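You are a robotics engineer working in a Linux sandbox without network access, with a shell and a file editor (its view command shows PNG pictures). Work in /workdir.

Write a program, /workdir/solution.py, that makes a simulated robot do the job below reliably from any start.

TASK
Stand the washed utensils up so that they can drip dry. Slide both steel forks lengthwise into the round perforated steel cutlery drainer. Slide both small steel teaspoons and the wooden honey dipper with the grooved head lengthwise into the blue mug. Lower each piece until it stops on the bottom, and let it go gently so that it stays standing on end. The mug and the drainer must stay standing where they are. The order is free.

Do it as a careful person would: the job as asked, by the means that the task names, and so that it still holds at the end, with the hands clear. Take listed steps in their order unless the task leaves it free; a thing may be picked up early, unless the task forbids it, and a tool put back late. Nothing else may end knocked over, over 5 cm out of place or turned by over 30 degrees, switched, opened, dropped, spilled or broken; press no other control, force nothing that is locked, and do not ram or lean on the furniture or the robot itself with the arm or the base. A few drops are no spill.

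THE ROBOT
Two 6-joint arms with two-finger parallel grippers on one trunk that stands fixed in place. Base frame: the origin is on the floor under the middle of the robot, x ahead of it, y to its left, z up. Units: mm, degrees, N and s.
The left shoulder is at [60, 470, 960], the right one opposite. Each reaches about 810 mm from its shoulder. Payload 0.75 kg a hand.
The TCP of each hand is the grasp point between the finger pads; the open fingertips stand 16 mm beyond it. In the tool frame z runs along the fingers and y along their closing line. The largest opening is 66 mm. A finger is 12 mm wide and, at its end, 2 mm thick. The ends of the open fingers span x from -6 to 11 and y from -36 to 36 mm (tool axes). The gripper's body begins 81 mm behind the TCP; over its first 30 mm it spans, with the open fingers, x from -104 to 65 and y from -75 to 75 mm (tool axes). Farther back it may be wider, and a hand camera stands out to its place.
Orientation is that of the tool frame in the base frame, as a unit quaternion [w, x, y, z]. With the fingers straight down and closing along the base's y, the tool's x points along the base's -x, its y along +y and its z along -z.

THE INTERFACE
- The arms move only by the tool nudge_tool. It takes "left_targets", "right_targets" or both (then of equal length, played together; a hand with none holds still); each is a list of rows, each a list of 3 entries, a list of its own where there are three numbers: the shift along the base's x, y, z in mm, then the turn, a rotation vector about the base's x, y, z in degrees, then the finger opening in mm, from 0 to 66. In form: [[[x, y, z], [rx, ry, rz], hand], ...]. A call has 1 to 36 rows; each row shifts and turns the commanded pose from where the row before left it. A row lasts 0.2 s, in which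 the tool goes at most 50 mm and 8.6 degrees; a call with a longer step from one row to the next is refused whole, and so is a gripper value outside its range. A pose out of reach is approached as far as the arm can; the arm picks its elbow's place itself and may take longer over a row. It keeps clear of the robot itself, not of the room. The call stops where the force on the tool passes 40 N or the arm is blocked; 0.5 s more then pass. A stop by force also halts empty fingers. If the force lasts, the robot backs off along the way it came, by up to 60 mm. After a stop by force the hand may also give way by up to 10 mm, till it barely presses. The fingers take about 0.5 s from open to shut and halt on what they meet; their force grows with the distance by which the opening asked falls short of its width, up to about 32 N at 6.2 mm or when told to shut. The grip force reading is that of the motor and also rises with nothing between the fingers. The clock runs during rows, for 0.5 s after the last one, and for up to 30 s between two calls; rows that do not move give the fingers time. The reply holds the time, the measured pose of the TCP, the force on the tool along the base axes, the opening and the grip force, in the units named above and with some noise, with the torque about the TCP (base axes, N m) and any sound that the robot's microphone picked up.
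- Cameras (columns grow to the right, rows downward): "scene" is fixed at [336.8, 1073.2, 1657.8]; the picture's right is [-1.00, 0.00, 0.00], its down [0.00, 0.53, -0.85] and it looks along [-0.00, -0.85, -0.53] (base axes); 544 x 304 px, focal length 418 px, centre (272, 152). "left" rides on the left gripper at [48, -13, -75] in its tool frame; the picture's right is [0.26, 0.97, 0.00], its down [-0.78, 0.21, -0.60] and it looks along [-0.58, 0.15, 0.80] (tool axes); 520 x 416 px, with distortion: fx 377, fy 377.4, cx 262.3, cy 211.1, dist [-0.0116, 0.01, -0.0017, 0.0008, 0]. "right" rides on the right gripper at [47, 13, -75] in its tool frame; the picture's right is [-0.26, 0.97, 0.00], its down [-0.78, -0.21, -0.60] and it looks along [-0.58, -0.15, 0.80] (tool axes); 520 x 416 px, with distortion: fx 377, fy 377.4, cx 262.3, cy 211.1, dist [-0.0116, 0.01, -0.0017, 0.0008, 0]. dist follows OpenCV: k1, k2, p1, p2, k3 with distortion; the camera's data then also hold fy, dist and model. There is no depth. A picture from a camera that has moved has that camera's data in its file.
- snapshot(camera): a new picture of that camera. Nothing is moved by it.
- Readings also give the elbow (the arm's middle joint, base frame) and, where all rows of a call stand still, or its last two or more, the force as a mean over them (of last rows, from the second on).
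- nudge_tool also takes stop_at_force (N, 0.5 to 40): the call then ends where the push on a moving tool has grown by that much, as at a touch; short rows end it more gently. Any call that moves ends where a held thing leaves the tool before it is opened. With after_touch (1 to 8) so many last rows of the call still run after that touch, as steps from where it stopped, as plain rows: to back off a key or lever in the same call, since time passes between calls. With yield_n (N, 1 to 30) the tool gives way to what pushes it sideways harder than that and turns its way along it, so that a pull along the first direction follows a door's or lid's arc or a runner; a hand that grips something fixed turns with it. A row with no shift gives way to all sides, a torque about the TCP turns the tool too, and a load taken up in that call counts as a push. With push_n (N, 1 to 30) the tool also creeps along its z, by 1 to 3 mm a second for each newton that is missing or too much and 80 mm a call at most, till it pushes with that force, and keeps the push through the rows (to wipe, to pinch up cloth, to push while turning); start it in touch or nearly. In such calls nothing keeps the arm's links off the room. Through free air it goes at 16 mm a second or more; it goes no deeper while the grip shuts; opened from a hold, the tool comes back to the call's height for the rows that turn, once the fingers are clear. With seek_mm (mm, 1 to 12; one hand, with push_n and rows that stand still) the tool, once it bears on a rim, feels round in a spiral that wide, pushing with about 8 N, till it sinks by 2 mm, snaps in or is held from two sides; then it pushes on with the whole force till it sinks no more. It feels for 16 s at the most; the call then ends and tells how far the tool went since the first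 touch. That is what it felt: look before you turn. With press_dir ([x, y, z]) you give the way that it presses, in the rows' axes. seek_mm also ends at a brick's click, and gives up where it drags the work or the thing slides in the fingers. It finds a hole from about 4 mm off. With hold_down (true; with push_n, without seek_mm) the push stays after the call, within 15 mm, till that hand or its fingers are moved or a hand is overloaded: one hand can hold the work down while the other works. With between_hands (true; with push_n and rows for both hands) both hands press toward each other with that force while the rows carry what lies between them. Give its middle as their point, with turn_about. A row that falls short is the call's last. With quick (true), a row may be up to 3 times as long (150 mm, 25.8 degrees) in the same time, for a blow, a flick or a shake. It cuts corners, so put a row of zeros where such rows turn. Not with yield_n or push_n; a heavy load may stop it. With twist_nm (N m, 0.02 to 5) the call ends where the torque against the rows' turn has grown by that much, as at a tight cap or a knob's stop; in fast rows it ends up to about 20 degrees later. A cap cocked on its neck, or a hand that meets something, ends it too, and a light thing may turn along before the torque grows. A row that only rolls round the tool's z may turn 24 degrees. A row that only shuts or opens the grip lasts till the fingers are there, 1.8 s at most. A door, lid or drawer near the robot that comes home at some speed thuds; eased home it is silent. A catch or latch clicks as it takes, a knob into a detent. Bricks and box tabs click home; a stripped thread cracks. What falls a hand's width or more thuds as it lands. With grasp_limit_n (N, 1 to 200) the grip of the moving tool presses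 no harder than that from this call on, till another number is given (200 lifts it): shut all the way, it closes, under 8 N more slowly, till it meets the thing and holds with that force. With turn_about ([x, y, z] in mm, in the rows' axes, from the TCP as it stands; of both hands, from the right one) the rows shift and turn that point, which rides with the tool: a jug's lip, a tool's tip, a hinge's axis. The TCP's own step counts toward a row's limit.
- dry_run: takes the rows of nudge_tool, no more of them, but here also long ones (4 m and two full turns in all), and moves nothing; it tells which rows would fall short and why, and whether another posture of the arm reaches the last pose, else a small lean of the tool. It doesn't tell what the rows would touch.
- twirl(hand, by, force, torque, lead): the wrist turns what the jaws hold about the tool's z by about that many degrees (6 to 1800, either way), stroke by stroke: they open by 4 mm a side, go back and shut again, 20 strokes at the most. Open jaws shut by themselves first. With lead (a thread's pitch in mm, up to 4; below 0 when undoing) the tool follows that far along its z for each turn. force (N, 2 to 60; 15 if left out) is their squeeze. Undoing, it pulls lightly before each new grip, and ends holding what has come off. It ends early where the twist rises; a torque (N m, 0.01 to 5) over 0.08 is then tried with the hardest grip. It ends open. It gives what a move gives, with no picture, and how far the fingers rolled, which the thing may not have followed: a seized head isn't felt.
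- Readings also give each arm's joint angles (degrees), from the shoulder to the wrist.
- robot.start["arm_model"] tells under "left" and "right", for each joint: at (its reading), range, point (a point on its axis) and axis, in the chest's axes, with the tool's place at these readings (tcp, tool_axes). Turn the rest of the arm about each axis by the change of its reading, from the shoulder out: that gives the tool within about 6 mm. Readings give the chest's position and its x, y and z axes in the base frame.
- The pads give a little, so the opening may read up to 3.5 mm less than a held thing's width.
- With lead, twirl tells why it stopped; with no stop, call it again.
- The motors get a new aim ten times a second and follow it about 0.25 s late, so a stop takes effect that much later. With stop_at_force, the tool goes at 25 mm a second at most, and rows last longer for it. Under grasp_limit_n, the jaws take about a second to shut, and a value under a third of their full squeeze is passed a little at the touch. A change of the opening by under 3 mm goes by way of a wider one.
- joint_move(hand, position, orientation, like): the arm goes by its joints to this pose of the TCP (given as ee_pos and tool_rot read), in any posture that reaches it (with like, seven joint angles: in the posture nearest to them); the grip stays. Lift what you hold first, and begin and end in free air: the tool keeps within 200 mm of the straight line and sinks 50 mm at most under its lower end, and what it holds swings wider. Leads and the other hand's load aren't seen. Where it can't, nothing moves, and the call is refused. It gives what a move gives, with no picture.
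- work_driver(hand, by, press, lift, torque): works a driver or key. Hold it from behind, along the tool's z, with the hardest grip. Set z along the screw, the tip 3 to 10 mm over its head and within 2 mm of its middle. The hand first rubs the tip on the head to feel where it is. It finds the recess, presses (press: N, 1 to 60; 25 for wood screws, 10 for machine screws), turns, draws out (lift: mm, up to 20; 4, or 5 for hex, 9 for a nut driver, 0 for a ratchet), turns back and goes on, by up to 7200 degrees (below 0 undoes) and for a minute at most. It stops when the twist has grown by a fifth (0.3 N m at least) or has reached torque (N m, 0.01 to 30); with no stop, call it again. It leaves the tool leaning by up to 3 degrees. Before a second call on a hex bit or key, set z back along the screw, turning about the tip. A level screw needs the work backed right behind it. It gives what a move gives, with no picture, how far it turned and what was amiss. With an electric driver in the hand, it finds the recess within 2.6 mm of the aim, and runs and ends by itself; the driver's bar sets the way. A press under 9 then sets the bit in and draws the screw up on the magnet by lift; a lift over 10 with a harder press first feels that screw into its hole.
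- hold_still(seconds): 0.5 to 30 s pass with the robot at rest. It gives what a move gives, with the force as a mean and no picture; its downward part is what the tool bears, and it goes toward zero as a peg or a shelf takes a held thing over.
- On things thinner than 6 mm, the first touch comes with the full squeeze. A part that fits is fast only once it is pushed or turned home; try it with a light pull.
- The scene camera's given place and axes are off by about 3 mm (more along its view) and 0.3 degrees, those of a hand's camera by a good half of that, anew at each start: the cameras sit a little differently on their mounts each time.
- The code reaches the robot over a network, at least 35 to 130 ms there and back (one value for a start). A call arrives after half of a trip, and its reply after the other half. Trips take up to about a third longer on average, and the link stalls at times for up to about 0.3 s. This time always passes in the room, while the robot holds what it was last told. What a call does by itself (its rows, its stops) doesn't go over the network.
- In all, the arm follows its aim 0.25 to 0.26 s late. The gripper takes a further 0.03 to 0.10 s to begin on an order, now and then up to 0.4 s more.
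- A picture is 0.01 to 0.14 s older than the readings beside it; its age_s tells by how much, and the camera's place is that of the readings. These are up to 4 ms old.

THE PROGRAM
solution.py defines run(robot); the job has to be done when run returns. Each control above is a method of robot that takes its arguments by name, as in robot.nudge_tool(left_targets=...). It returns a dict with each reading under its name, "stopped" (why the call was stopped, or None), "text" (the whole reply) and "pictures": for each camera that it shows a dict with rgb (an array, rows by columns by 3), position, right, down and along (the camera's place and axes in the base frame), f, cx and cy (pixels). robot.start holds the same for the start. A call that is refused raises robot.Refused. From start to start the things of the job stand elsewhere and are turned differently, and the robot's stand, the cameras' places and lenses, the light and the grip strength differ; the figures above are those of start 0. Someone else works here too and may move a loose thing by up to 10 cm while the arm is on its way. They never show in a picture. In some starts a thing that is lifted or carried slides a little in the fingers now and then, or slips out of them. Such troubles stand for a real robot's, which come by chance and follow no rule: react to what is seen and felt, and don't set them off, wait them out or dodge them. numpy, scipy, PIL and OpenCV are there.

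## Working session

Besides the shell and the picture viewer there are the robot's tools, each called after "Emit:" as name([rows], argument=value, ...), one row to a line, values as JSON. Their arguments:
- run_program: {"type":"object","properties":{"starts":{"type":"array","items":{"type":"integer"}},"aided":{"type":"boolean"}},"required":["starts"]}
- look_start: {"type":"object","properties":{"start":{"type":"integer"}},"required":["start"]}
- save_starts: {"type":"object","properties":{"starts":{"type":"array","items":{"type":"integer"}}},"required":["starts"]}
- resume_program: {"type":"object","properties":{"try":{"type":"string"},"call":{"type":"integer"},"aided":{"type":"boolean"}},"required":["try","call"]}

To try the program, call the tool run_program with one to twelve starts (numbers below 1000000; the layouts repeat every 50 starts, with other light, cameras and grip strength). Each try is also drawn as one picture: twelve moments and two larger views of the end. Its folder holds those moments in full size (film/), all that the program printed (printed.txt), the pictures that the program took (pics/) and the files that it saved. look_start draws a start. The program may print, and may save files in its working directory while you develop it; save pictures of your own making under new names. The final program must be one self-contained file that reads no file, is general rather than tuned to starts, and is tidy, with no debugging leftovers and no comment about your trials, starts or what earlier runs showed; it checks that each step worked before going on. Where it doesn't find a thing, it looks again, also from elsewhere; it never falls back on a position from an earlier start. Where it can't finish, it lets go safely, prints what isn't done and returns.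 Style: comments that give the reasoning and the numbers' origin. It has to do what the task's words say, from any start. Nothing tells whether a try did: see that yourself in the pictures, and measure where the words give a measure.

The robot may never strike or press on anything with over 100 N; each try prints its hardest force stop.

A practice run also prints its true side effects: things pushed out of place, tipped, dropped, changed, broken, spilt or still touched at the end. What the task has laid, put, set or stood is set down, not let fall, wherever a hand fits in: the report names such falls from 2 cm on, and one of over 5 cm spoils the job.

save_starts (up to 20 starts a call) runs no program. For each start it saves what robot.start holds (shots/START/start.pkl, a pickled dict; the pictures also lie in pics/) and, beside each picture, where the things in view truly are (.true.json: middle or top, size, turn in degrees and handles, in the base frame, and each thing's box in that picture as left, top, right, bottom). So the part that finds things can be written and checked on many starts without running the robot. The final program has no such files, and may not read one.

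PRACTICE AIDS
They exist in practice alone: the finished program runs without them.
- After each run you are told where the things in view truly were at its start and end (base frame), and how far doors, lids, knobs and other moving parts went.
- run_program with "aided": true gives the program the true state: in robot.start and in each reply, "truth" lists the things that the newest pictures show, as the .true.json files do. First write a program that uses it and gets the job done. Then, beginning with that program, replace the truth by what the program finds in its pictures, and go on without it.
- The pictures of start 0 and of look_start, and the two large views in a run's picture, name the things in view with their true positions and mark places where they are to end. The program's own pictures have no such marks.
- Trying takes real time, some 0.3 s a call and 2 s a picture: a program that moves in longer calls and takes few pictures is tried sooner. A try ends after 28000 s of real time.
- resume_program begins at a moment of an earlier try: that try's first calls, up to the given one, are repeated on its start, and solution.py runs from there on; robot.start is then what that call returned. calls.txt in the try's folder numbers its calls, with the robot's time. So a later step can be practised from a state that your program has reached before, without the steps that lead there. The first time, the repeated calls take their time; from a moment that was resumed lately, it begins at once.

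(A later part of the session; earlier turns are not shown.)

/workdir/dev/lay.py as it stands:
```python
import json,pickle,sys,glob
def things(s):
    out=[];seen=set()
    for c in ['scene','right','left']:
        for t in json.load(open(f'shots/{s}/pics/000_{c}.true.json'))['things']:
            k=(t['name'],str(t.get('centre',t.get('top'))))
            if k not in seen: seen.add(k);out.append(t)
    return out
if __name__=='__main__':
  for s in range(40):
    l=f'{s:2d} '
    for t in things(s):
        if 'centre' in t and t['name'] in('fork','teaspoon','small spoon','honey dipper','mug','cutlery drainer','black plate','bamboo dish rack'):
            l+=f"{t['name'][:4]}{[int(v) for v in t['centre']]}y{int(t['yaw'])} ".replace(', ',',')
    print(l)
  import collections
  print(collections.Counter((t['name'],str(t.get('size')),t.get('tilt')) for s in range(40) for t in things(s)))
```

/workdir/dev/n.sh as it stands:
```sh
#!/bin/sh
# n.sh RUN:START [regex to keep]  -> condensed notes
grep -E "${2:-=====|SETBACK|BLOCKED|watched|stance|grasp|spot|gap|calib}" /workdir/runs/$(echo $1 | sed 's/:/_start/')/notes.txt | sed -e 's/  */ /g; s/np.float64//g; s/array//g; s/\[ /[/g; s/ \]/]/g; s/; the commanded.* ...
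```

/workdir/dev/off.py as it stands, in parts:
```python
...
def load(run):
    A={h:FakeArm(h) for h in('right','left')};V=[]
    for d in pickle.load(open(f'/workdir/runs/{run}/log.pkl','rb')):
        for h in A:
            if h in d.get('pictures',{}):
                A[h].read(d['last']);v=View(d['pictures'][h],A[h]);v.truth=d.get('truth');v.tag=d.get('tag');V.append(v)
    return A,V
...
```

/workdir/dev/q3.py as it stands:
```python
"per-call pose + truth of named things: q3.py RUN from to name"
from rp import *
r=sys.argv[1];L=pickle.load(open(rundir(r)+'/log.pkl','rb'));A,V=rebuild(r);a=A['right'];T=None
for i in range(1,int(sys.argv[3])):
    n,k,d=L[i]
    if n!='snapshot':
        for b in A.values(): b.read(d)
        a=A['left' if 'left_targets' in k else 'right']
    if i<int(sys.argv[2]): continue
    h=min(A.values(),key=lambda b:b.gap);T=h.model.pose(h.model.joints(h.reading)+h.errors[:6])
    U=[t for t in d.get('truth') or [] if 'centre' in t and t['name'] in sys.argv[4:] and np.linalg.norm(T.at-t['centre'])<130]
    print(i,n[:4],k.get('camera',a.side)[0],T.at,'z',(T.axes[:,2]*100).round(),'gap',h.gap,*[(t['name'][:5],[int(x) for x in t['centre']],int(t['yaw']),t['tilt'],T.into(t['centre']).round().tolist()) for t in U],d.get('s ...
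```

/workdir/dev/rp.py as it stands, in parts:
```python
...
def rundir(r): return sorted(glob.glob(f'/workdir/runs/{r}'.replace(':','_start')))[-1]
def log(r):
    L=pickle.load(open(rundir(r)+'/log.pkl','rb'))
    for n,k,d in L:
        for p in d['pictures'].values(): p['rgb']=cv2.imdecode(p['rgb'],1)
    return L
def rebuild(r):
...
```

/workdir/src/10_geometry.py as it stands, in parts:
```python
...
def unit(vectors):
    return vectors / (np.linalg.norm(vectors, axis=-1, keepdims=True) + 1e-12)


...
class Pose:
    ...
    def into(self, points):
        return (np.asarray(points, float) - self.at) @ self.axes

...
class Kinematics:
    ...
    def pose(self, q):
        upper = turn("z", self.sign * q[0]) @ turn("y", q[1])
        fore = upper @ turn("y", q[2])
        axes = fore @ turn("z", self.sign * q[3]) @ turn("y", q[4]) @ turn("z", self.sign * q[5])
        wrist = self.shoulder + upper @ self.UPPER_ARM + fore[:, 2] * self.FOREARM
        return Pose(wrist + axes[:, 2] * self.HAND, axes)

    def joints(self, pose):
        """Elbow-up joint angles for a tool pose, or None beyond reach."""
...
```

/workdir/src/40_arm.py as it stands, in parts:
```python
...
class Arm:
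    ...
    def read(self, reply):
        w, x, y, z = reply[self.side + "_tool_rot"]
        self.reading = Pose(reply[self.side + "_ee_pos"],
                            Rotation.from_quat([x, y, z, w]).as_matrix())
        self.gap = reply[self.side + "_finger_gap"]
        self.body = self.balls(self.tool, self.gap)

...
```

```bash
cd /workdir/dev && cat > q4.py <<'EOF'
"joint angles per call: q4.py RUN from to"
from rp import *
r=sys.argv[1];L=pickle.load(open(rundir(r)+'/log.pkl','rb'))
for i in range(int(sys.argv[2]),int(sys.argv[3])):
    n,k,d=L[i]
    if n=='snapshot': continue
    h='left' if 'left_targets' in k else 'right';o='right' if h=='left' else 'left'
    print(i,h[0],len(k[h+'_targets']),d['t'],np.int32(d[h+'_ee_pos']),np.int32(np.delete(d[h+'_joint angles'],2)),'F',np.int32(d[h+'_contact_force']),'gap',d[h+'_finger_gap'],'other',np.int32(d[o+'_ee_pos']),(d.get('stopped') or '')[:60],d.get('sound') or '')
EOF
python3 q4.py 016:6 241 275; python3 -c "
import pickle
s=pickle.load(open('/workdir/shots/0/start.pkl','rb'));print(s['arm_model']['left']['range'])
L=pickle.load(open('/workdir/runs/016_start6/log.pkl','rb'))
print(L[256][2]['text'][:700]);print(L[260][2]['text'][:300])"
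```

```text
241 l 3 498.5 [354 143 917] [ 49  18  92  -3  66 135] F [-3  2  3] gap 8.4 other [ 298 -403 1173]  
242 l 18 502.9 [ 358  210 1059] [ 16  -7 119  69  62  71] F [ 0 -1 -9] gap 8.4 other [ 298 -403 1173]  
243 l 36 511.8 [ 283 -111 1157] [71 31 36 -8 68 58] F [ -7  27 -16] gap 8.4 other [ 298 -403 1173]  
244 l 36 519.6 [ 319 -114 1145] [ 83  47  29 -74  76 -68] F [  1 -14   5] gap 8.4 other [ 298 -403 1173]  
245 l 7 521.6 [ 324 -111 1155] [ 83  48  33 -87  76 -84] F [ 0 -5  4] gap 8.4 other [ 298 -403 1173]  
246 r 10 524.7 [ 362 -301 1131] [ -2 -24 133  89  65  99] F [12 -3  2] gap 65.6 other [ 324 -112 1154]  
248 l 5 526.4 [ 309 -107 1171] [ 84  44  37 -88  76 -84] F [  3 -35   5] gap 8.4 other [ 361 -301 1131]  
250 r 10 529.9 [ 238 -267 1139] [  3 -38 150 101  79  41] F [11 -1  1] gap 65.6 other [ 309 -107 1172]  
252 l 4 531.4 [ 328 -105 1170] [ 82  44  38 -88  74 -82] F [-2  1  3] gap 8.4 other [ 237 -267 1139]  
254 r 14 535.2 [ 295 -402 1170] [ -8 -22  96  31 105 101] F [ -8   2 -11] gap 65.6 other [ 328 -105 1169]  
255 l 4 541.0 [ 328 -103 1193] [ 82  45  32 -87  74 -87] F [-3 30 -9] gap 8.4 other [ 296 -402 1170]  
256 l 36 547.1 [ 262  -99 1209] [ 83  43   8 -42  86   4] F [-1  1 -9] gap 8.4 other [ 296 -402 1171]  
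257 l 36 548.5 [ 259  -97 1207] [ 82  43   8 -39  87   9] F [ 0  0 -8] gap 8.4 other [ 296 -403 1171]  
258 l 13 552.3 [ 261  -73 1226] [ 82  43   2 -38  92   6] F [ -1  11 -12] gap 8.4 other [ 296 -403 1171] stopped in row 13 (left hand): the arm was blocked; the comm 
259 l 2 553.3 [ 261  -73 1227] [ 82  43   2 -38  92   6] F [  3 -12   8] gap 8.4 other [ 296 -403 1171]  
260 l 36 559.0 [ 264  -72 1242] [ 68  38   2   2  91 102] F [ -3   9 -16] gap 8.4 other [ 296 -403 1171]  
261 l 14 559.8 [ 266  -70 1242] [ 68  38   3   3  91 102] F [ -5  11 -20] gap 8.4 other [ 296 -403 1171]  
262 l 26 560.6 [ 265  -67 1247] [ 67  38   2   3  92 102] F [  3 -10   5] gap 8.4 other [ 296 -403 1171]  
263 l 36 561.6 [ 268  -61 1252] [ 67  38   2   3  93 103] F [ 2 -7  0] gap 8.4 other [ 296 -403 1171]  
264 l 31 562.6 [ 270  -57 1249] [ 67  37   3   2  93 103] F [ -6  11 -21] gap 8.4 other [ 296 -403 1171]  
265 l 2 563.6 [ 270  -56 1253] [ 67  37   2   2  93 103] F [ 3 -9  6] gap 8.4 other [ 296 -403 1171]  
266 l 2 564.6 [ 269  -55 1256] [ 67  37   1   2  94 103] F [  3 -11   9] gap 8.4 other [ 296 -403 1171]  
267 l 1 565.4 [ 270  -56 1253] [ 67  34   9   2  90 103] F [-1  1 -8] gap 8.4 other [ 296 -403 1171]  
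268 l 3 566.8 [ 270  -56 1254] [ 67  33  10   2  90 103] F [ 0 -1 -5] gap 29.4 other [ 296 -403 1171]  
269 l 31 573.6 [ 376   59 1060] [ 53  53   1  -5 126 127] F [  3 -14  15] gap 27.8 other [ 296 -403 1171]  
270 l 21 579.0 [ 206    2 1146] [ 62  46   1  31 126  95] F [-2  4 -4] gap 65.9 other [ 296 -403 1171] stopped in row 21 (left hand): the arm was blocked; the comm 
271 l 3 580.2 [ 206    2 1146] [ 62  46   1  31 126  95] F [-2  3 -4] gap 65.9 other [ 296 -403 1171]  
272 l 2 581.2 [ 206    2 1146] [ 62  46   1  31 126  95] F [-1  2 -3] gap 65.9 other [ 296 -403 1171]  
273 l 10 582.2 [ 206    2 1146] [ 62  46   1  31 126  95] F [-2  4 -3] gap 65.9 other [ 296 -403 1171]  
[[-175.0, 175.0], [-104.0, 70.0], [0.0, 0.0], [2.0, 178.0], [-175.0, 175.0], [-105.0, 126.0], [-175.0, 175.0]]
t: 547.1
left_ee_pos: [262.5, -99.1, 1209.1]
left_tool_rot: [0.476, 0.472, 0.742, 0.018]
left_contact_force: [-1.9, 1.7, -9.8]
left_wrist_torque: [0.32, 0.11, 0.3]
left_finger_gap: 8.4
left_gripper_force: 19.9
left_joint angles: [83.2, 43.7, 0.0, 8.9, -42.0, 86.1, 4.7]
left_elbow: [90.1, 222.1, 1136.0]
left hand out of reach, approached as far as the arm can: row 25 (row 25: the arm is stretched; short by 4.0 mm and 4.0 degrees)
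right_ee_pos: [296.4, -402.9, 1171.0]
right_tool_rot: [-0.184, 0.746, 0.612, 0.186]
right_contact_force: [-4.7, 0.9, -3.2]
right_wrist_torque: [-0.02, 0.0, -0.03]
right_finger_gap: 65.6
right_gripper_force: 0.0
right_joint angles: [-8.4, -22.5, 0.0, 96.3, 31.6, 105.1
t: 559.0
left_ee_pos: [264.3, -72.5, 1242.5]
left_tool_rot: [0.01, -0.26, 0.881, -0.395]
left_contact_force: [-3.8, 9.8, -16.8]
left_wrist_torque: [0.46, 0.06, 0.05]
left_finger_gap: 8.4
left_gripper_force: 19.6
left_joint angles: [68.5, 38.9, 0.0, 2.9, 2.6, 91.6, 102.6]
left_elbow: [146.0, 252.0, 1
```

```bash
cd /workdir/dev; python3 ev.py 016:16 | cut -c1-170; ./n.sh 016:16 '=====|SETBACK|BLOCKED|watched|stance|sink' 170 | head -24
```

```text
016_start16
   83 159.9 MOVED cutlery drainer 4 [ 555. -204.  968.] 177.0 0 hands [130, 660]
   249 474.6 in hand teaspoon [-52.7   0.8   4.8] -> [-50.6   0.5   4.5] gap 8.1
   280 534.1 MOVED honey dipper 34 [ 472. -226.  943.] -1.0 87 hands [22, 654]
   281 536.9 MOVED honey dipper 92 [ 398. -281.  945.] -2.0 87 hands [22, 688]
   282 538.5 MOVED honey dipper 24 [ 397. -285.  921.] -1.0 89 hands [22, 700]
   284 540.5 MOVED honey dipper 6 [ 397. -286.  915.] -1.0 89 hands [22, 703]
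   286 542.5 MOVED honey dipper 4 [ 398. -285.  911.] -1.0 89 hands [22, 704]
[39] ===== fork right [333.8 -283.2 907.6] 0.49
[56] sink [11.5 9.2 6.5 3.3 2.7 2.6 2.6] [1.9 -0.3 2.6] 6.12
[59] stance 0 180 0 15 [-16.3 0. 0.] 34.4 510.92 16.02 40.15
[71] watched 4 [4.6 5.3 -6.9] [3.1 -0.7 0.] 0.26 [-4.4 -0. -2.7]
[71] stance 0 180 0 15 [-16.3 0. 0.] 34.4 510.92 16.55 40.12
[88] sink [12.3 8.7 6.8 4.1 2.8 -0.4 -1.2 -1.6 -2.2] [-2.7 -0.9 -2.2] 5.48
[98] ===== fork right [431.2 -284.6 909.4] 0.4
[108] sink [10.3 8. 4.9 2. 1.8 1.8] [0.5 -0.7 1.8] 4.02
[111] stance 0 270 0 15 [-0. -13.1 0.] 19.25 7.69 12.04 26.64
[123] watched 4 [6.6 4.3 -8.5] [4.1 0.3 0.] 0.25 [-5.3 -0. 5.5]
[123] stance 0 270 0 15 [-0. -13.1 0.] 19.25 7.69 17.87 25.72
[138] sink [11.1 9.7 7. 3.8 2.2 2.1 1.9] [-1.1 1. 1.9] 5.79
[148] ===== teaspoon left [412.4 238.4 904.2] 0.48
[169] sink [12.6 10.3 7.8 5.6 2.1 0. -2.1 -2.2 -2.2] [0.1 -0.9 -2.2] 5.21
[172] stance -96 0 0 19 [0. 0.3 0.] 18.19 485.77 8.66 31.31
[184] watched 4 [-6.4 -3.6 6.9] [3.5 -1. -0.] 0.27 [2.1 -0. -0.2]
[184] stance -96 0 0 19 [0. 0.3 0.] 18.19 485.77 6.63 31.11
[198] sink [10.3 8.3 6.3 3.2 2.3 2.2] [0.2 0.5 2.2] 4.35
[208] ===== teaspoon left [374.8 87. 907.9] 0.38
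[219] sink [9.5 7.3 5.8 3.1 0. -1.2 -1.2] [0.9 2.1 -1.2] 4.32
[222] stance -12 0 0 12 [16.3 -3.5 0.] 7.38 5.5 10.9 22.83
[233] watched 4 [-4.4 -4.3 6.8] [1.1 3.9 -0.] 0.4 [1.1 -0. -3.2]
[233] stance -12 0 0 12 [16.3 -3.5 0.] 7.38 5.5 10.06 22.73
[251] sink [11.5 10.3 6.4 4.6 1.7 1.1 -0.6 -2.7 -3. -3.2] [0.2 0.7 -3.2] 7.78
```

```bash
cd /workdir/dev && cat > q5.py <<'EOF'
"hand vs vessel during a descent: q5.py RUN from to vessel"
from rp import *
r=sys.argv[1];L=pickle.load(open(rundir(r)+'/log.pkl','rb'));A,V=rebuild(r)
for i in range(int(sys.argv[2]),int(sys.argv[3])):
    n,k,d=L[i]
    if n=='snapshot': continue
    h='left' if 'left_targets' in k else 'right';a=A[h];a.read(d);T=a.model.pose(a.model.joints(a.reading)+a.errors[:6])
    U=[t for t in d.get('truth') or [] if t['name']==sys.argv[4]]
    print(i,T.at,'z',(T.axes[:,2]*100).round(),'F',d[h+'_contact_force'],*[(t['centre'],t['tilt'],'rim in tool',T.into(np.r_[t['centre'][:2],1035]-57*unit(T.axes[:,2]*[1,1,0]))) for t in U])
EOF
python3 q5.py 016:16 76 94 'cutlery drainer' | sed 's/  */ /g'; grep -n "inspected" ../runs/016_start16/notes.txt | head -2 | cut -c1-150; ls ../runs/016_start16/film | head -20
```

```text
76 [ 485.9 -199.5 1196. ] z [93. -1. 35.] F [2.3, 0.6, 7.2] ([558.0, -202.0, 967.0], 0, 'rim in tool', array([-155.9, -0.7, -42.9]))
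77 [ 485.6 -200.9 1181.6] z [94. 0. 35.] F [0.5, 1.7, 6.5] ([558.0, -202.0, 967.0], 0, 'rim in tool', array([-142.6, -0.4, -37.4]))
78 [ 485.2 -201.7 1112.4] z [93. -0. 36.] F [1.9, 1.9, 6.3] ([558.0, -202.0, 967.0], 0, 'rim in tool', array([-78. , -0.9, -12.9]))
79 [ 485.5 -201.9 1093.5] z [94. -0. 35.] F [2.8, 1.2, 4.5] ([558.0, -202.0, 967.0], 0, 'rim in tool', array([-60.2, -0.8, -6.2]))
80 [ 484.1 -201.2 1081. ] z [94. -0. 35.] F [3.2, 1.8, 5.0] ([557.0, -203.0, 968.0], 0, 'rim in tool', array([-48.7, 1.2, -1.4]))
81 [ 484.7 -201. 1077.4] z [94. -0. 35.] F [2.8, -1.2, 5.8] ([556.0, -203.0, 968.0], 0, 'rim in tool', array([-44.7, 1.6, -1.5]))
82 [ 484.3 -201.5 1075.5] z [94. -0. 35.] F [3.6, 1.9, 6.6] ([556.0, -203.0, 968.0], 0, 'rim in tool', array([-43.1, 1.1, -0.5]))
83 [ 484.4 -201.2 1072.8] z [94. -0. 35.] F [0.7, 0.3, 5.5] ([555.0, -204.0, 968.0], 0, 'rim in tool', array([-40.1, 2.3, -0.4]))
84 [ 484.5 -201. 1071.4] z [94. -0. 35.] F [1.2, 0.6, 6.1] ([555.0, -205.0, 968.0], 0, 'rim in tool', array([-38.9, 3.6, -0.2]))
85 [ 484. -201.6 1068.3] z [94. -0. 35.] F [0.1, 0.3, 6.3] ([554.0, -205.0, 968.0], 0, 'rim in tool', array([-35.8, 3. , 0.5]))
86 [ 483.5 -202.1 1067.5] z [94. 0. 35.] F [3.9, 2.4, 7.2] ([553.0, -205.0, 968.0], 0, 'rim in tool', array([-34.9, 2.8, 0.2]))
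87 [ 483. -202.2 1067.1] z [93. -0. 36.] F [0.6, -0.8, 8.9] ([553.0, -205.0, 968.0], 0, 'rim in tool', array([-34.7, 2.6, 0.6]))
88 [ 482.6 -202.2 1066.5] z [93. -0. 36.] F [2.3, 0.2, 9.1] ([553.0, -205.0, 968.0], 0, 'rim in tool', array([-34.2, 2.6, 1. ]))
89 [ 482.9 -201.2 1066.6] z [93. 0. 36.] F [0.3, -0.3, -2.0] ([553.0, -205.0, 968.0], 0, 'rim in tool', array([-34.2, 3.7, 0.9]))
90 [ 483.2 -201. 1065.4] z [94. 0. 35.] F [0.2, -0.3, -2.1] ([553.0, -206.0, 967.0], 0, 'rim in tool', array([-33. , 4.7, 1.3]))
91 [ 483.8 -201.1 1064.5] z [94. 0. 35.] F [1.9, 1.8, -0.4] ([553.0, -206.0, 967.0], 0, 'rim in tool', array([-32. , 4.4, 1.3]))
92 [ 446.1 -200.8 1073.1] z [94. -1. 35.] F [8.7, 10.1, -6.9] ([553.0, -206.0, 967.0], 0, 'rim in tool', array([-53.3, 3.9, 33.2]))
93 [ 533. -222.9 1200.5] z [ 75. -3. -66.] F [12.2, 10.9, 6.7] ([553.0, -206.0, 967.0], 0, 'rim in tool', array([-149.2, -20.6, 80.2]))
9:[45] inspected drainer [ 561.6 -201.  1037. ] None []
37:[98] inspected drainer [ 556.8 -204.8 1036.5] None [('fork', 0.23, array([-37.1,   4.5, -36.6]))]
00_0s.png
01_27s.png
02_51s.png
03_100s.png
04_136s.png
05_175s.png
06_216s.png
07_276s.png
08_352s.png
09_440s.png
10_553s.png
11_675s.png
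```

```bash
cd /workdir/dev && (python3 ev.py 016:12;python3 ev.py 016:14; python3 ev.py 015) | grep -v "hands \[[0-9][0-9], \|, [0-9][0-9]\]$" | sed 's/  */ /g' | cut -c1-150 | head -70
```

```text
016_start12
 59 98.7 stopped in row 8 (right hand): the held thing left the tool; the commanded pose is now the measured one
 59 98.7 in hand fork [-69.8 -5. 6.3] -> [-78.8 -10.1 42.9] gap 0.0
 129 228.1 MOVED cutlery drainer 5 [ 613. -183. 968.] -76.0 0 hands [118, 680]
 135 235.9 MOVED dish cloth 9 [ 614. -323. 910.] None None hands [161, 816]
 142 251.6 MOVED dish cloth 4 [ 612. -326. 910.] None None hands [425, 818]
 211 375.0 MOVED teaspoon 79 [388. 183. 907.] 24.0 13 hands [654, 130]
 252 440.8 stopped in row 24 (left hand): the held thing left the tool; the commanded pose is now the measured one
 252 440.8 MOVED teaspoon 706 [202. 129. 222.] -125.0 40 hands [1101, 955]
 253 442.2 MOVED teaspoon 254 [233. 262. 8.] -178.0 176 hands [1350, 1169]
016_start14
 111 197.0 in hand fork [-72.2 -0.8 8. ] -> [-65.5 -3.3 50.7] gap 10.2
 111 197.0 MOVED honey dipper 18 [ 487. -178. 909.] -157.0 86 hands [213, 639]
 112 200.0 stopped in row 8 (right hand): the held thing left the tool; the commanded pose is now the measured one
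 353 658.2 MOVED fork 34 [ 397. -107. 911.] 128.0 0 hands [414, 538]
015_start10
 114 200.3 in hand fork [-68.4 -3.7 5.1] -> [-73.8 5.2 15.4] gap 10.6
 309 509.0 in hand honey dipper [-55.5 5.1 6.1] -> [-51.6 4.2 7.4] gap 10.7
015_start5
 175 265.6 in hand teaspoon [-52.7 2.9 18.3] -> [-52.6 2.5 16.2] gap 8.2
 328 494.9 in hand honey dipper [-60.6 -0.9 2.9] -> [-58.1 -1. 4.5] gap 10.8
015_start6
 254 446.6 in hand teaspoon [-52.8 3.5 4.4] -> [-52.5 4.5 2.2] gap 8.4
 255 447.6 in hand teaspoon [-52.5 4.5 2.2] -> [-52.2 3.9 0.2] gap 8.4
 256 448.6 in hand teaspoon [-52.2 3.9 0.2] -> [-50.8 4. -3. ] gap 8.4
 258 450.6 in hand teaspoon [-51.5 3.9 -3.1] -> [-49.9 3.5 -5.3] gap 8.4
 352 582.4 in hand honey dipper [-43.4 -3.4 0.5] -> [-30.1 3.4 -1. ] gap 11.1
015_start7
 323 529.9 in hand honey dipper [-44. -1.2 6.8] -> [-43.2 -0.6 10.5] gap 10.7
```

```bash
cd /workdir/dev && ./n.sh 016:14 '=====|SETBACK|raising|grasp|gap|refit|sink' | awk -F'[][]' '$2>95 && $2<114'; python3 q3.py 016:14 106 116 fork 'honey dipper' | sed 's/  */ /g'| cut -c1-250; ./n.sh 016:12 '=====|SETBACK|raising|grasp|gap|refit|sink' | awk -F'[][]' '$2<62 || $2>205'; python3 q3.py 016:12 56 62 fork | sed 's/  */ /g'| cut -c1-250;  python3 q3.py 016:12 246 253 teaspoon | sed 's/  */ /g'| cut -c1-250; for r in 016_start12 016_start14; do cat ../runs/$r/printed.txt | tail -8 | cut -c1-200; done
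```

```text
[97] ===== fork right [423.1 -158.8 909.7] 0.32
[97] grasp fork 20 0 4 14.62 0.37
[99] refit 0.41 [-0.1 -2.5 0.]
[101] refit 0.41 [0.5 0. 0.]
[108] sink [8.5 7. 4.8 3.1 1.8 1.8 1.8] [-0.2 -1.3 1.8] 8.29
[110] gap 10.6 10.76
[110] raising 62 18 0 25.43 24.68
[112] SETBACK the right arm was stopped: stopped in row 8 (right hand): the held thing left the tool 0.0
106 nudg r [423.5 -85.9 918.2] z [ 6. 0. -100.] gap 30.0 ('fork', [424, -160, 911], -90, 0, [-74.0, 1.0, 7.0]) ('honey', [469, -178, 909], 0, 86, [-92.0, 46.0, 12.0]) 
107 nudg r [423.7 -86. 918.2] z [ 7. 1. -100.] gap 30.4 ('fork', [424, -160, 911], -90, 0, [-74.0, 1.0, 7.0]) ('honey', [469, -178, 909], 0, 86, [-92.0, 46.0, 12.0]) 
108 nudg r [423.8 -86. 918.2] z [ 7. 1. -100.] gap 30.4 ('fork', [424, -160, 911], -90, 0, [-74.0, 1.0, 7.0]) ('honey', [469, -178, 909], 0, 86, [-92.0, 46.0, 11.0]) 
109 nudg r [421.8 -87.8 918.7] z [ 6. -0. -100.] gap 30.0 ('fork', [424, -160, 911], -90, 0, [-72.0, 3.0, 8.0]) ('honey', [469, -178, 909], 0, 86, [-90.0, 48.0, 13.0]) 
110 nudg r [421.4 -87.8 918.9] z [ 5. -0. -100.] gap 10.6 ('fork', [420, -160, 911], -91, 2, [-72.0, -1.0, 8.0]) ('honey', [469, -178, 909], 0, 86, [-89.0, 48.0, 13.0]) 
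111 nudg r [ 427.2 -172.5 1111.5] z [ 40. 81. -44.] gap 10.2 ('fork', [443, -161, 1031], 5, 95, [-66.0, -3.0, 51.0]) 
112 nudg r [ 511.6 -144.6 1213. ] z [37. 93. -5.] gap 0.0 stopped in row 8 (right hand): the held thing left the tool; the commanded pose is now the measured one
113 nudg r [ 510.5 -144.8 1212.7] z [37. 93. -5.] gap 24.1 
114 nudg r [ 510.3 -144.8 1212.7] z [37. 93. -5.] gap 24.1 
115 nudg r [ 569.3 -184.6 1211.5] z [ 55. 54. -64.] gap 66.0 
[39] ===== fork right [350. -278.4 908.8] 0.44
[45] grasp fork 20 0 0 37.0 0.0
[47] refit 0.43 [-0.3 -4.1 0.]
[49] refit 0.39 [0. -2.6 0.]
[56] sink [11.4 9.4 7.6 4.8 3.3 3.2 3.2] [0.9 -0.3 3.2] 6.74
[58] gap 10.4 10.76
[58] raising 62 18 0 57.76 38.45
[59] SETBACK the right arm was stopped: stopped in row 8 (right hand): the held thing left the tool 0.0
[210] ===== teaspoon left [380.6 109.9 897.3] 0.29
[210] grasp teaspoon 14 0 -4 21.16 0.17
[212] refit 0.05 [-2.8 -10.4 0.]
[212] SETBACK the teaspoon is no longer where it was seen 30.0
[232] ===== teaspoon left [395.9 191.8 894.3] 0.32
[238] grasp teaspoon 14 0 0 41.66 0.0
[240] refit 0.33 [3.7 2.8 0.]
[242] refit 0.29 [2.4 1.2 0.]
[248] sink [11.7 8.2 5.9 4. 3.9 4.1] [1.2 0.5 4.1] 4.84
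[250] gap 8.1 8.45
[250] raising 62 -36 1 28.34 41.13
[252] SETBACK the left arm was stopped: stopped in row 24 (left hand): the held thing left the tool 0.0
[272] ===== teaspoon right [414.8 241.9 910.2] 0.41
[279] grasp teaspoon none
[279] grasp teaspoon none
[279] grasp teaspoon none
[279] SETBACK there is no room for the right hand at the teaspoon 66.1
56 nudg r [ 351.9 -209.8 915.3] z [ -1. -1. -100.] gap 29.1 ('fork', [345, -280, 911], -90, 0, [-70.0, -6.0, 5.0]) ('fork', [405, -280, 911], -90, 0, [-69.0, 54.0, 5.0]) 
57 nudg r [ 350.9 -209.9 915.4] z [ -1. -2. -100.] gap 30.5 ('fork', [345, -280, 911], -90, 0, [-70.0, -5.0, 6.0]) ('fork', [405, -280, 911], -90, 0, [-69.0, 55.0, 5.0]) 
58 nudg r [ 348.9 -211.1 915.6] z [ -2. -2. -100.] gap 10.4 ('fork', [343, -281, 911], -89, 0, [-70.0, -5.0, 6.0]) ('fork', [405, -280, 911], -90, 0, [-68.0, 57.0, 5.0]) 
59 nudg r [ 350.8 -221.6 983.6] z [ 12. 41. -90.] gap 0.0 ('fork', [345, -275, 911], -90, 0, [-79.0, -10.0, 43.0]) ('fork', [405, -280, 911], -90, 0, [-83.0, 50.0, 48.0]) stopped in row 8 (right hand): the held thing left the tool; the commanded pose
60 nudg r [ 350.3 -221.9 983.3] z [ 11. 41. -91.] gap 24.1 ('fork', [345, -275, 911], -90, 0, [-78.0, -10.0, 43.0]) ('fork', [405, -280, 911], -90, 0, [-82.0, 50.0, 48.0]) 
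61 nudg r [ 350.3 -221.9 983.4] z [ 11. 41. -91.] gap 24.1 ('fork', [345, -275, 911], -90, 0, [-78.0, -10.0, 43.0]) ('fork', [405, -280, 911], -90, 0, [-82.0, 50.0, 48.0]) 
246 nudg l [349. 161.7 915.3] z [ 3. -1. -100.] gap 30.0 ('teasp', [389, 186, 907], 24, 13, [-46.0, 5.0, 9.0]) 
247 nudg l [349.2 161.6 915.3] z [ 3. -1. -100.] gap 30.2 ('teasp', [389, 186, 907], 24, 13, [-46.0, 5.0, 9.0]) 
248 nudg l [349.3 161.3 915.4] z [ 3. -1. -100.] gap 30.8 ('teasp', [389, 186, 907], 24, 13, [-46.0, 6.0, 9.0]) 
249 nudg l [348.8 162. 915.4] z [ 3. -1. -100.] gap 30.0 ('teasp', [389, 186, 907], 24, 13, [-46.0, 5.0, 9.0]) 
250 nudg l [348.8 163. 915.5] z [ 3. -0. -100.] gap 8.1 ('teasp', [388, 188, 907], 25, 11, [-46.0, 6.0, 10.0]) 
251 nudg l [ 345. 162. 1061.8] z [-36. -84. -41.] gap 1.4 ('teasp', [351, 169, 1012], 34, 105, [-47.0, 13.0, 12.0]) 
252 nudg l [ 282.3 157.6 1173.9] z [ 25. -13. -96.] gap 0.0 stopped in row 24 (left hand): the held thing left the tool; the commanded pose is now the measured one
  File "solution.py", line 1483, in f
    d=getattr(s._r,n)(**k);_LOG.append((n,k,_slim(d)));return d
           ~~~~~~~~~~~~^^
Refused: 66.1 is not a number from 0 to 66
    ~~~~~~~~~^^^^^^^
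  File "solution.py", line 783, in read
    self.body = self.balls(self.tool, self.gap)
                           ^^^^^^^^^
  File "solution.py", line 787, in tool
    return self.model.pose(self.model.joints(self.reading) + self.errors[:6])
                           ~~~~~~~~~~~~~~~~~~~~~~~~~~~~~~~~^~~~~~~~~~~~~~~~~
TypeError: unsupported operand type(s) for +: 'NoneType' and 'float'
```

```bash
cd /workdir && ls runs/016_start14; python3 - <<'EOF'
import pickle,glob
for r in sorted(glob.glob('runs/01[2356]_*')):
    L=pickle.load(open(r+'/log.pkl','rb'))
    print(r[5:],[max(d.get(h+'_gripper_force',0) for n,k,d in L) for h in('right','left')],end='; ')
L=pickle.load(open('runs/016_start12/log.pkl','rb'))
print();import numpy as np
print(np.array([r[0]+r[1] for r in L[59][1]['right_targets']][:8]).round(1))
EOF
```

```text
calls.txt
err.pkl
err2.pkl
film
film.png
grain.pkl
log.pkl
matches.pkl
notes.txt
pics
printed.txt
solution.py
012_start0 [32.7, 32.6]; 012_start1 [32.5, 32.8]; 012_start2 [32.4, 32.6]; 012_start3 [31.6, 31.8]; 013_start10 [33.7, 33.9]; 013_start5 [29.1, 0.2]; 013_start6 [20.6, 20.6]; 013_start7 [29.6, 0.2]; 015_start10 [33.7, 33.9]; 015_start5 [29.7, 29.5]; 015_start6 [20.7, 20.8]; 015_start7 [29.6, 29.7]; 016_start12 [33.4, 33.6]; 016_start14 [33.6, 33.7]; 016_start16 [33.6, 33.8]; 016_start6 [20.9, 20.7]; 
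[[ 0.8  1.5 22.9  6.  -2.5  0.1]
 [ 0.  -0.9 10.5  4.5 -1.3 -0.2]
 [-0.  -1.9 10.4  4.5 -1.3 -0.3]
 [-0.  -2.8 10.7  4.5 -1.2 -0.3]
 [-0.  -3.8 10.6  4.5 -1.2 -0.4]
 [-0.  -4.7 10.6  4.5 -1.2 -0.5]
 [ 0.  -5.6 11.   4.5 -1.1 -0.6]
 [ 0.  -6.5 12.   4.5 -1.1 -0.7]]
```

```bash
cd /workdir; python3 -c "
import sys;sys.path.insert(0,'dev')
from lay import things
for t in things(0): print(t['name'],t.get('centre',t.get('top')),t.get('size'),t.get('yaw'),end=' | ')
import cv2
a=cv2.imread('shots/0/pics/000_scene.png');cv2.imwrite('v/a.png',cv2.resize(a[40:260,130:420],None,fx=3,fy=3,interpolation=cv2.INTER_CUBIC))
import numpy as np
print()
for s in range(0,50,2):
  T=things(s);g=lambda k:[t for t in T if t['name']==k]
  print(s,*[(int(t['centre'][0]),int(t['centre'][1]),int(t['yaw'])) for k in('fork','teaspoon','small spoon','honey dipper','mug','cutlery drainer') for t in g(k)])
" | sed 's/\.0//g; s/, /,/g'
```

```text
fork [345,-230,911] [195,25,22] -90 | fork [402,-210,911] [195,25,22] 83 | teaspoon [312,252,907] [140,29,14] 90 | mug [334,21,907] [51,51] -85 | small spoon [409,284,902] [30,6,140] 0 | honey dipper [469,-178,909] [24,24,158] 0 | mug [336,3,947] [116,78,95] -85 | black plate [519,71,1168] [224,224,19] -80 | drinking glass [555,-3,1034] [60,58,85] -89 | drinking glass [591,163,1034] [60,58,85] -10 | deep bowl [620,88,1158] [140,136,69] -77 | drinking glass [623,9,1034] [60,58,85] -69 | cutlery drainer [610,-129,967] [114,114,135] -72 | bamboo dish rack [651,94,1021] [248,347,243] -80 | drinking glass [692,22,1034] [60,58,85] -51 | dish cloth [617,-264,910] None None | Traceback (most recent call last):
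  File "<string>", line 11, in <module>
    print(s,*[(int(t['centre'][0]),int(t['centre'][1]),int(t['yaw'])) for k in('fork','teaspoon','small spoon','honey dipper','mug','cutlery drainer') for t in g(k)])
                   ~^^^^^^^^^^
KeyError: 'centre'
```

```bash
cd /workdir && python3 -c "
import sys;sys.path.insert(0,'dev')
from lay import things
for s in range(0,50,3):
  T=things(s);g=lambda k:[t for t in T if t['name']==k and 'centre' in t]
  print(s,*[(int(t['centre'][0]),int(t['centre'][1]),int(t['yaw'])) for k in('fork','teaspoon','small spoon','honey dipper','mug','cutlery drainer') for t in g(k)])
" | sed 's/\.0//g; s/, /,/g'
```

```text
0 (345,-230,-90) (402,-210,83) (312,252,90) (409,284,0) (469,-178,0) (336,3,-85) (610,-129,-72)
3 (289,-219,-104) (360,-253,96) (283,245,75) (359,284,0) (419,-178,0) (303,89,7) (560,-129,-72)
6 (289,-336,-83) (355,-330,-90) (279,157,88) (359,184,0) (419,-278,0) (347,-127,83) (560,-229,-72)
9 (295,-330,-90) (355,-330,-90) (288,191,-93) (359,184,0) (419,-278,0) (323,-162,2) (560,-229,-72)
12 (345,-280,-90) (405,-280,-90) (372,106,17) (409,234,0) (469,-228,0) (349,-50,104) (610,-179,-72)
15 (395,-230,-90) (466,-233,83) (418,91,104) (459,284,0) (519,-178,0) (425,-51,168) (660,-129,-72)
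18 (345,-230,-90) (408,-160,-99) (341,166,-82) (409,284,0) (469,-178,0) (388,40,0) (610,-129,-72)
21 (345,-330,-90) (414,-335,93) (332,130,77) (409,184,0) (469,-278,0) (358,-102,121) (610,-229,-72)
24 (395,-330,-90) (459,-356,-101) (390,159,88) (459,184,0) (519,-278,0) (420,-52,-23) (619,-249,89)
27 (395,-280,-90) (449,-249,-88) (394,143,-89) (459,234,0) (519,-228,0) (407,-53,-39) (660,-179,-72)
30 (393,-291,-81) (455,-280,-90) (380,144,110) (459,234,0) (519,-228,0) (409,-98,-52) (660,-179,-72)
33 (303,-300,-95) (355,-280,-90) (289,145,98) (359,234,0) (419,-228,0) (326,-25,90) (560,-179,-72)
36 (295,-330,-90) (363,-318,83) (270,159,82) (359,184,0) (419,-278,0) (329,25,177) (560,-229,-72)
39 (282,-308,-84) (371,-287,-97) (300,85,-100) (359,234,0) (419,-228,0) (284,-101,89) (519,-201,-175)
42 (343,-289,79) (414,-282,96) (327,202,-87) (409,234,0) (469,-228,0) (352,-21,-104) (572,-194,76)
45 (330,-293,-88) (382,-321,90) (368,5,162) (409,184,0) (469,-278,0) (375,-122,178) (585,-236,6)
48 (345,-330,-90) (414,-304,-88) (312,114,91) (409,184,0) (469,-278,0) (390,-128,-88) (610,-229,-72)
```

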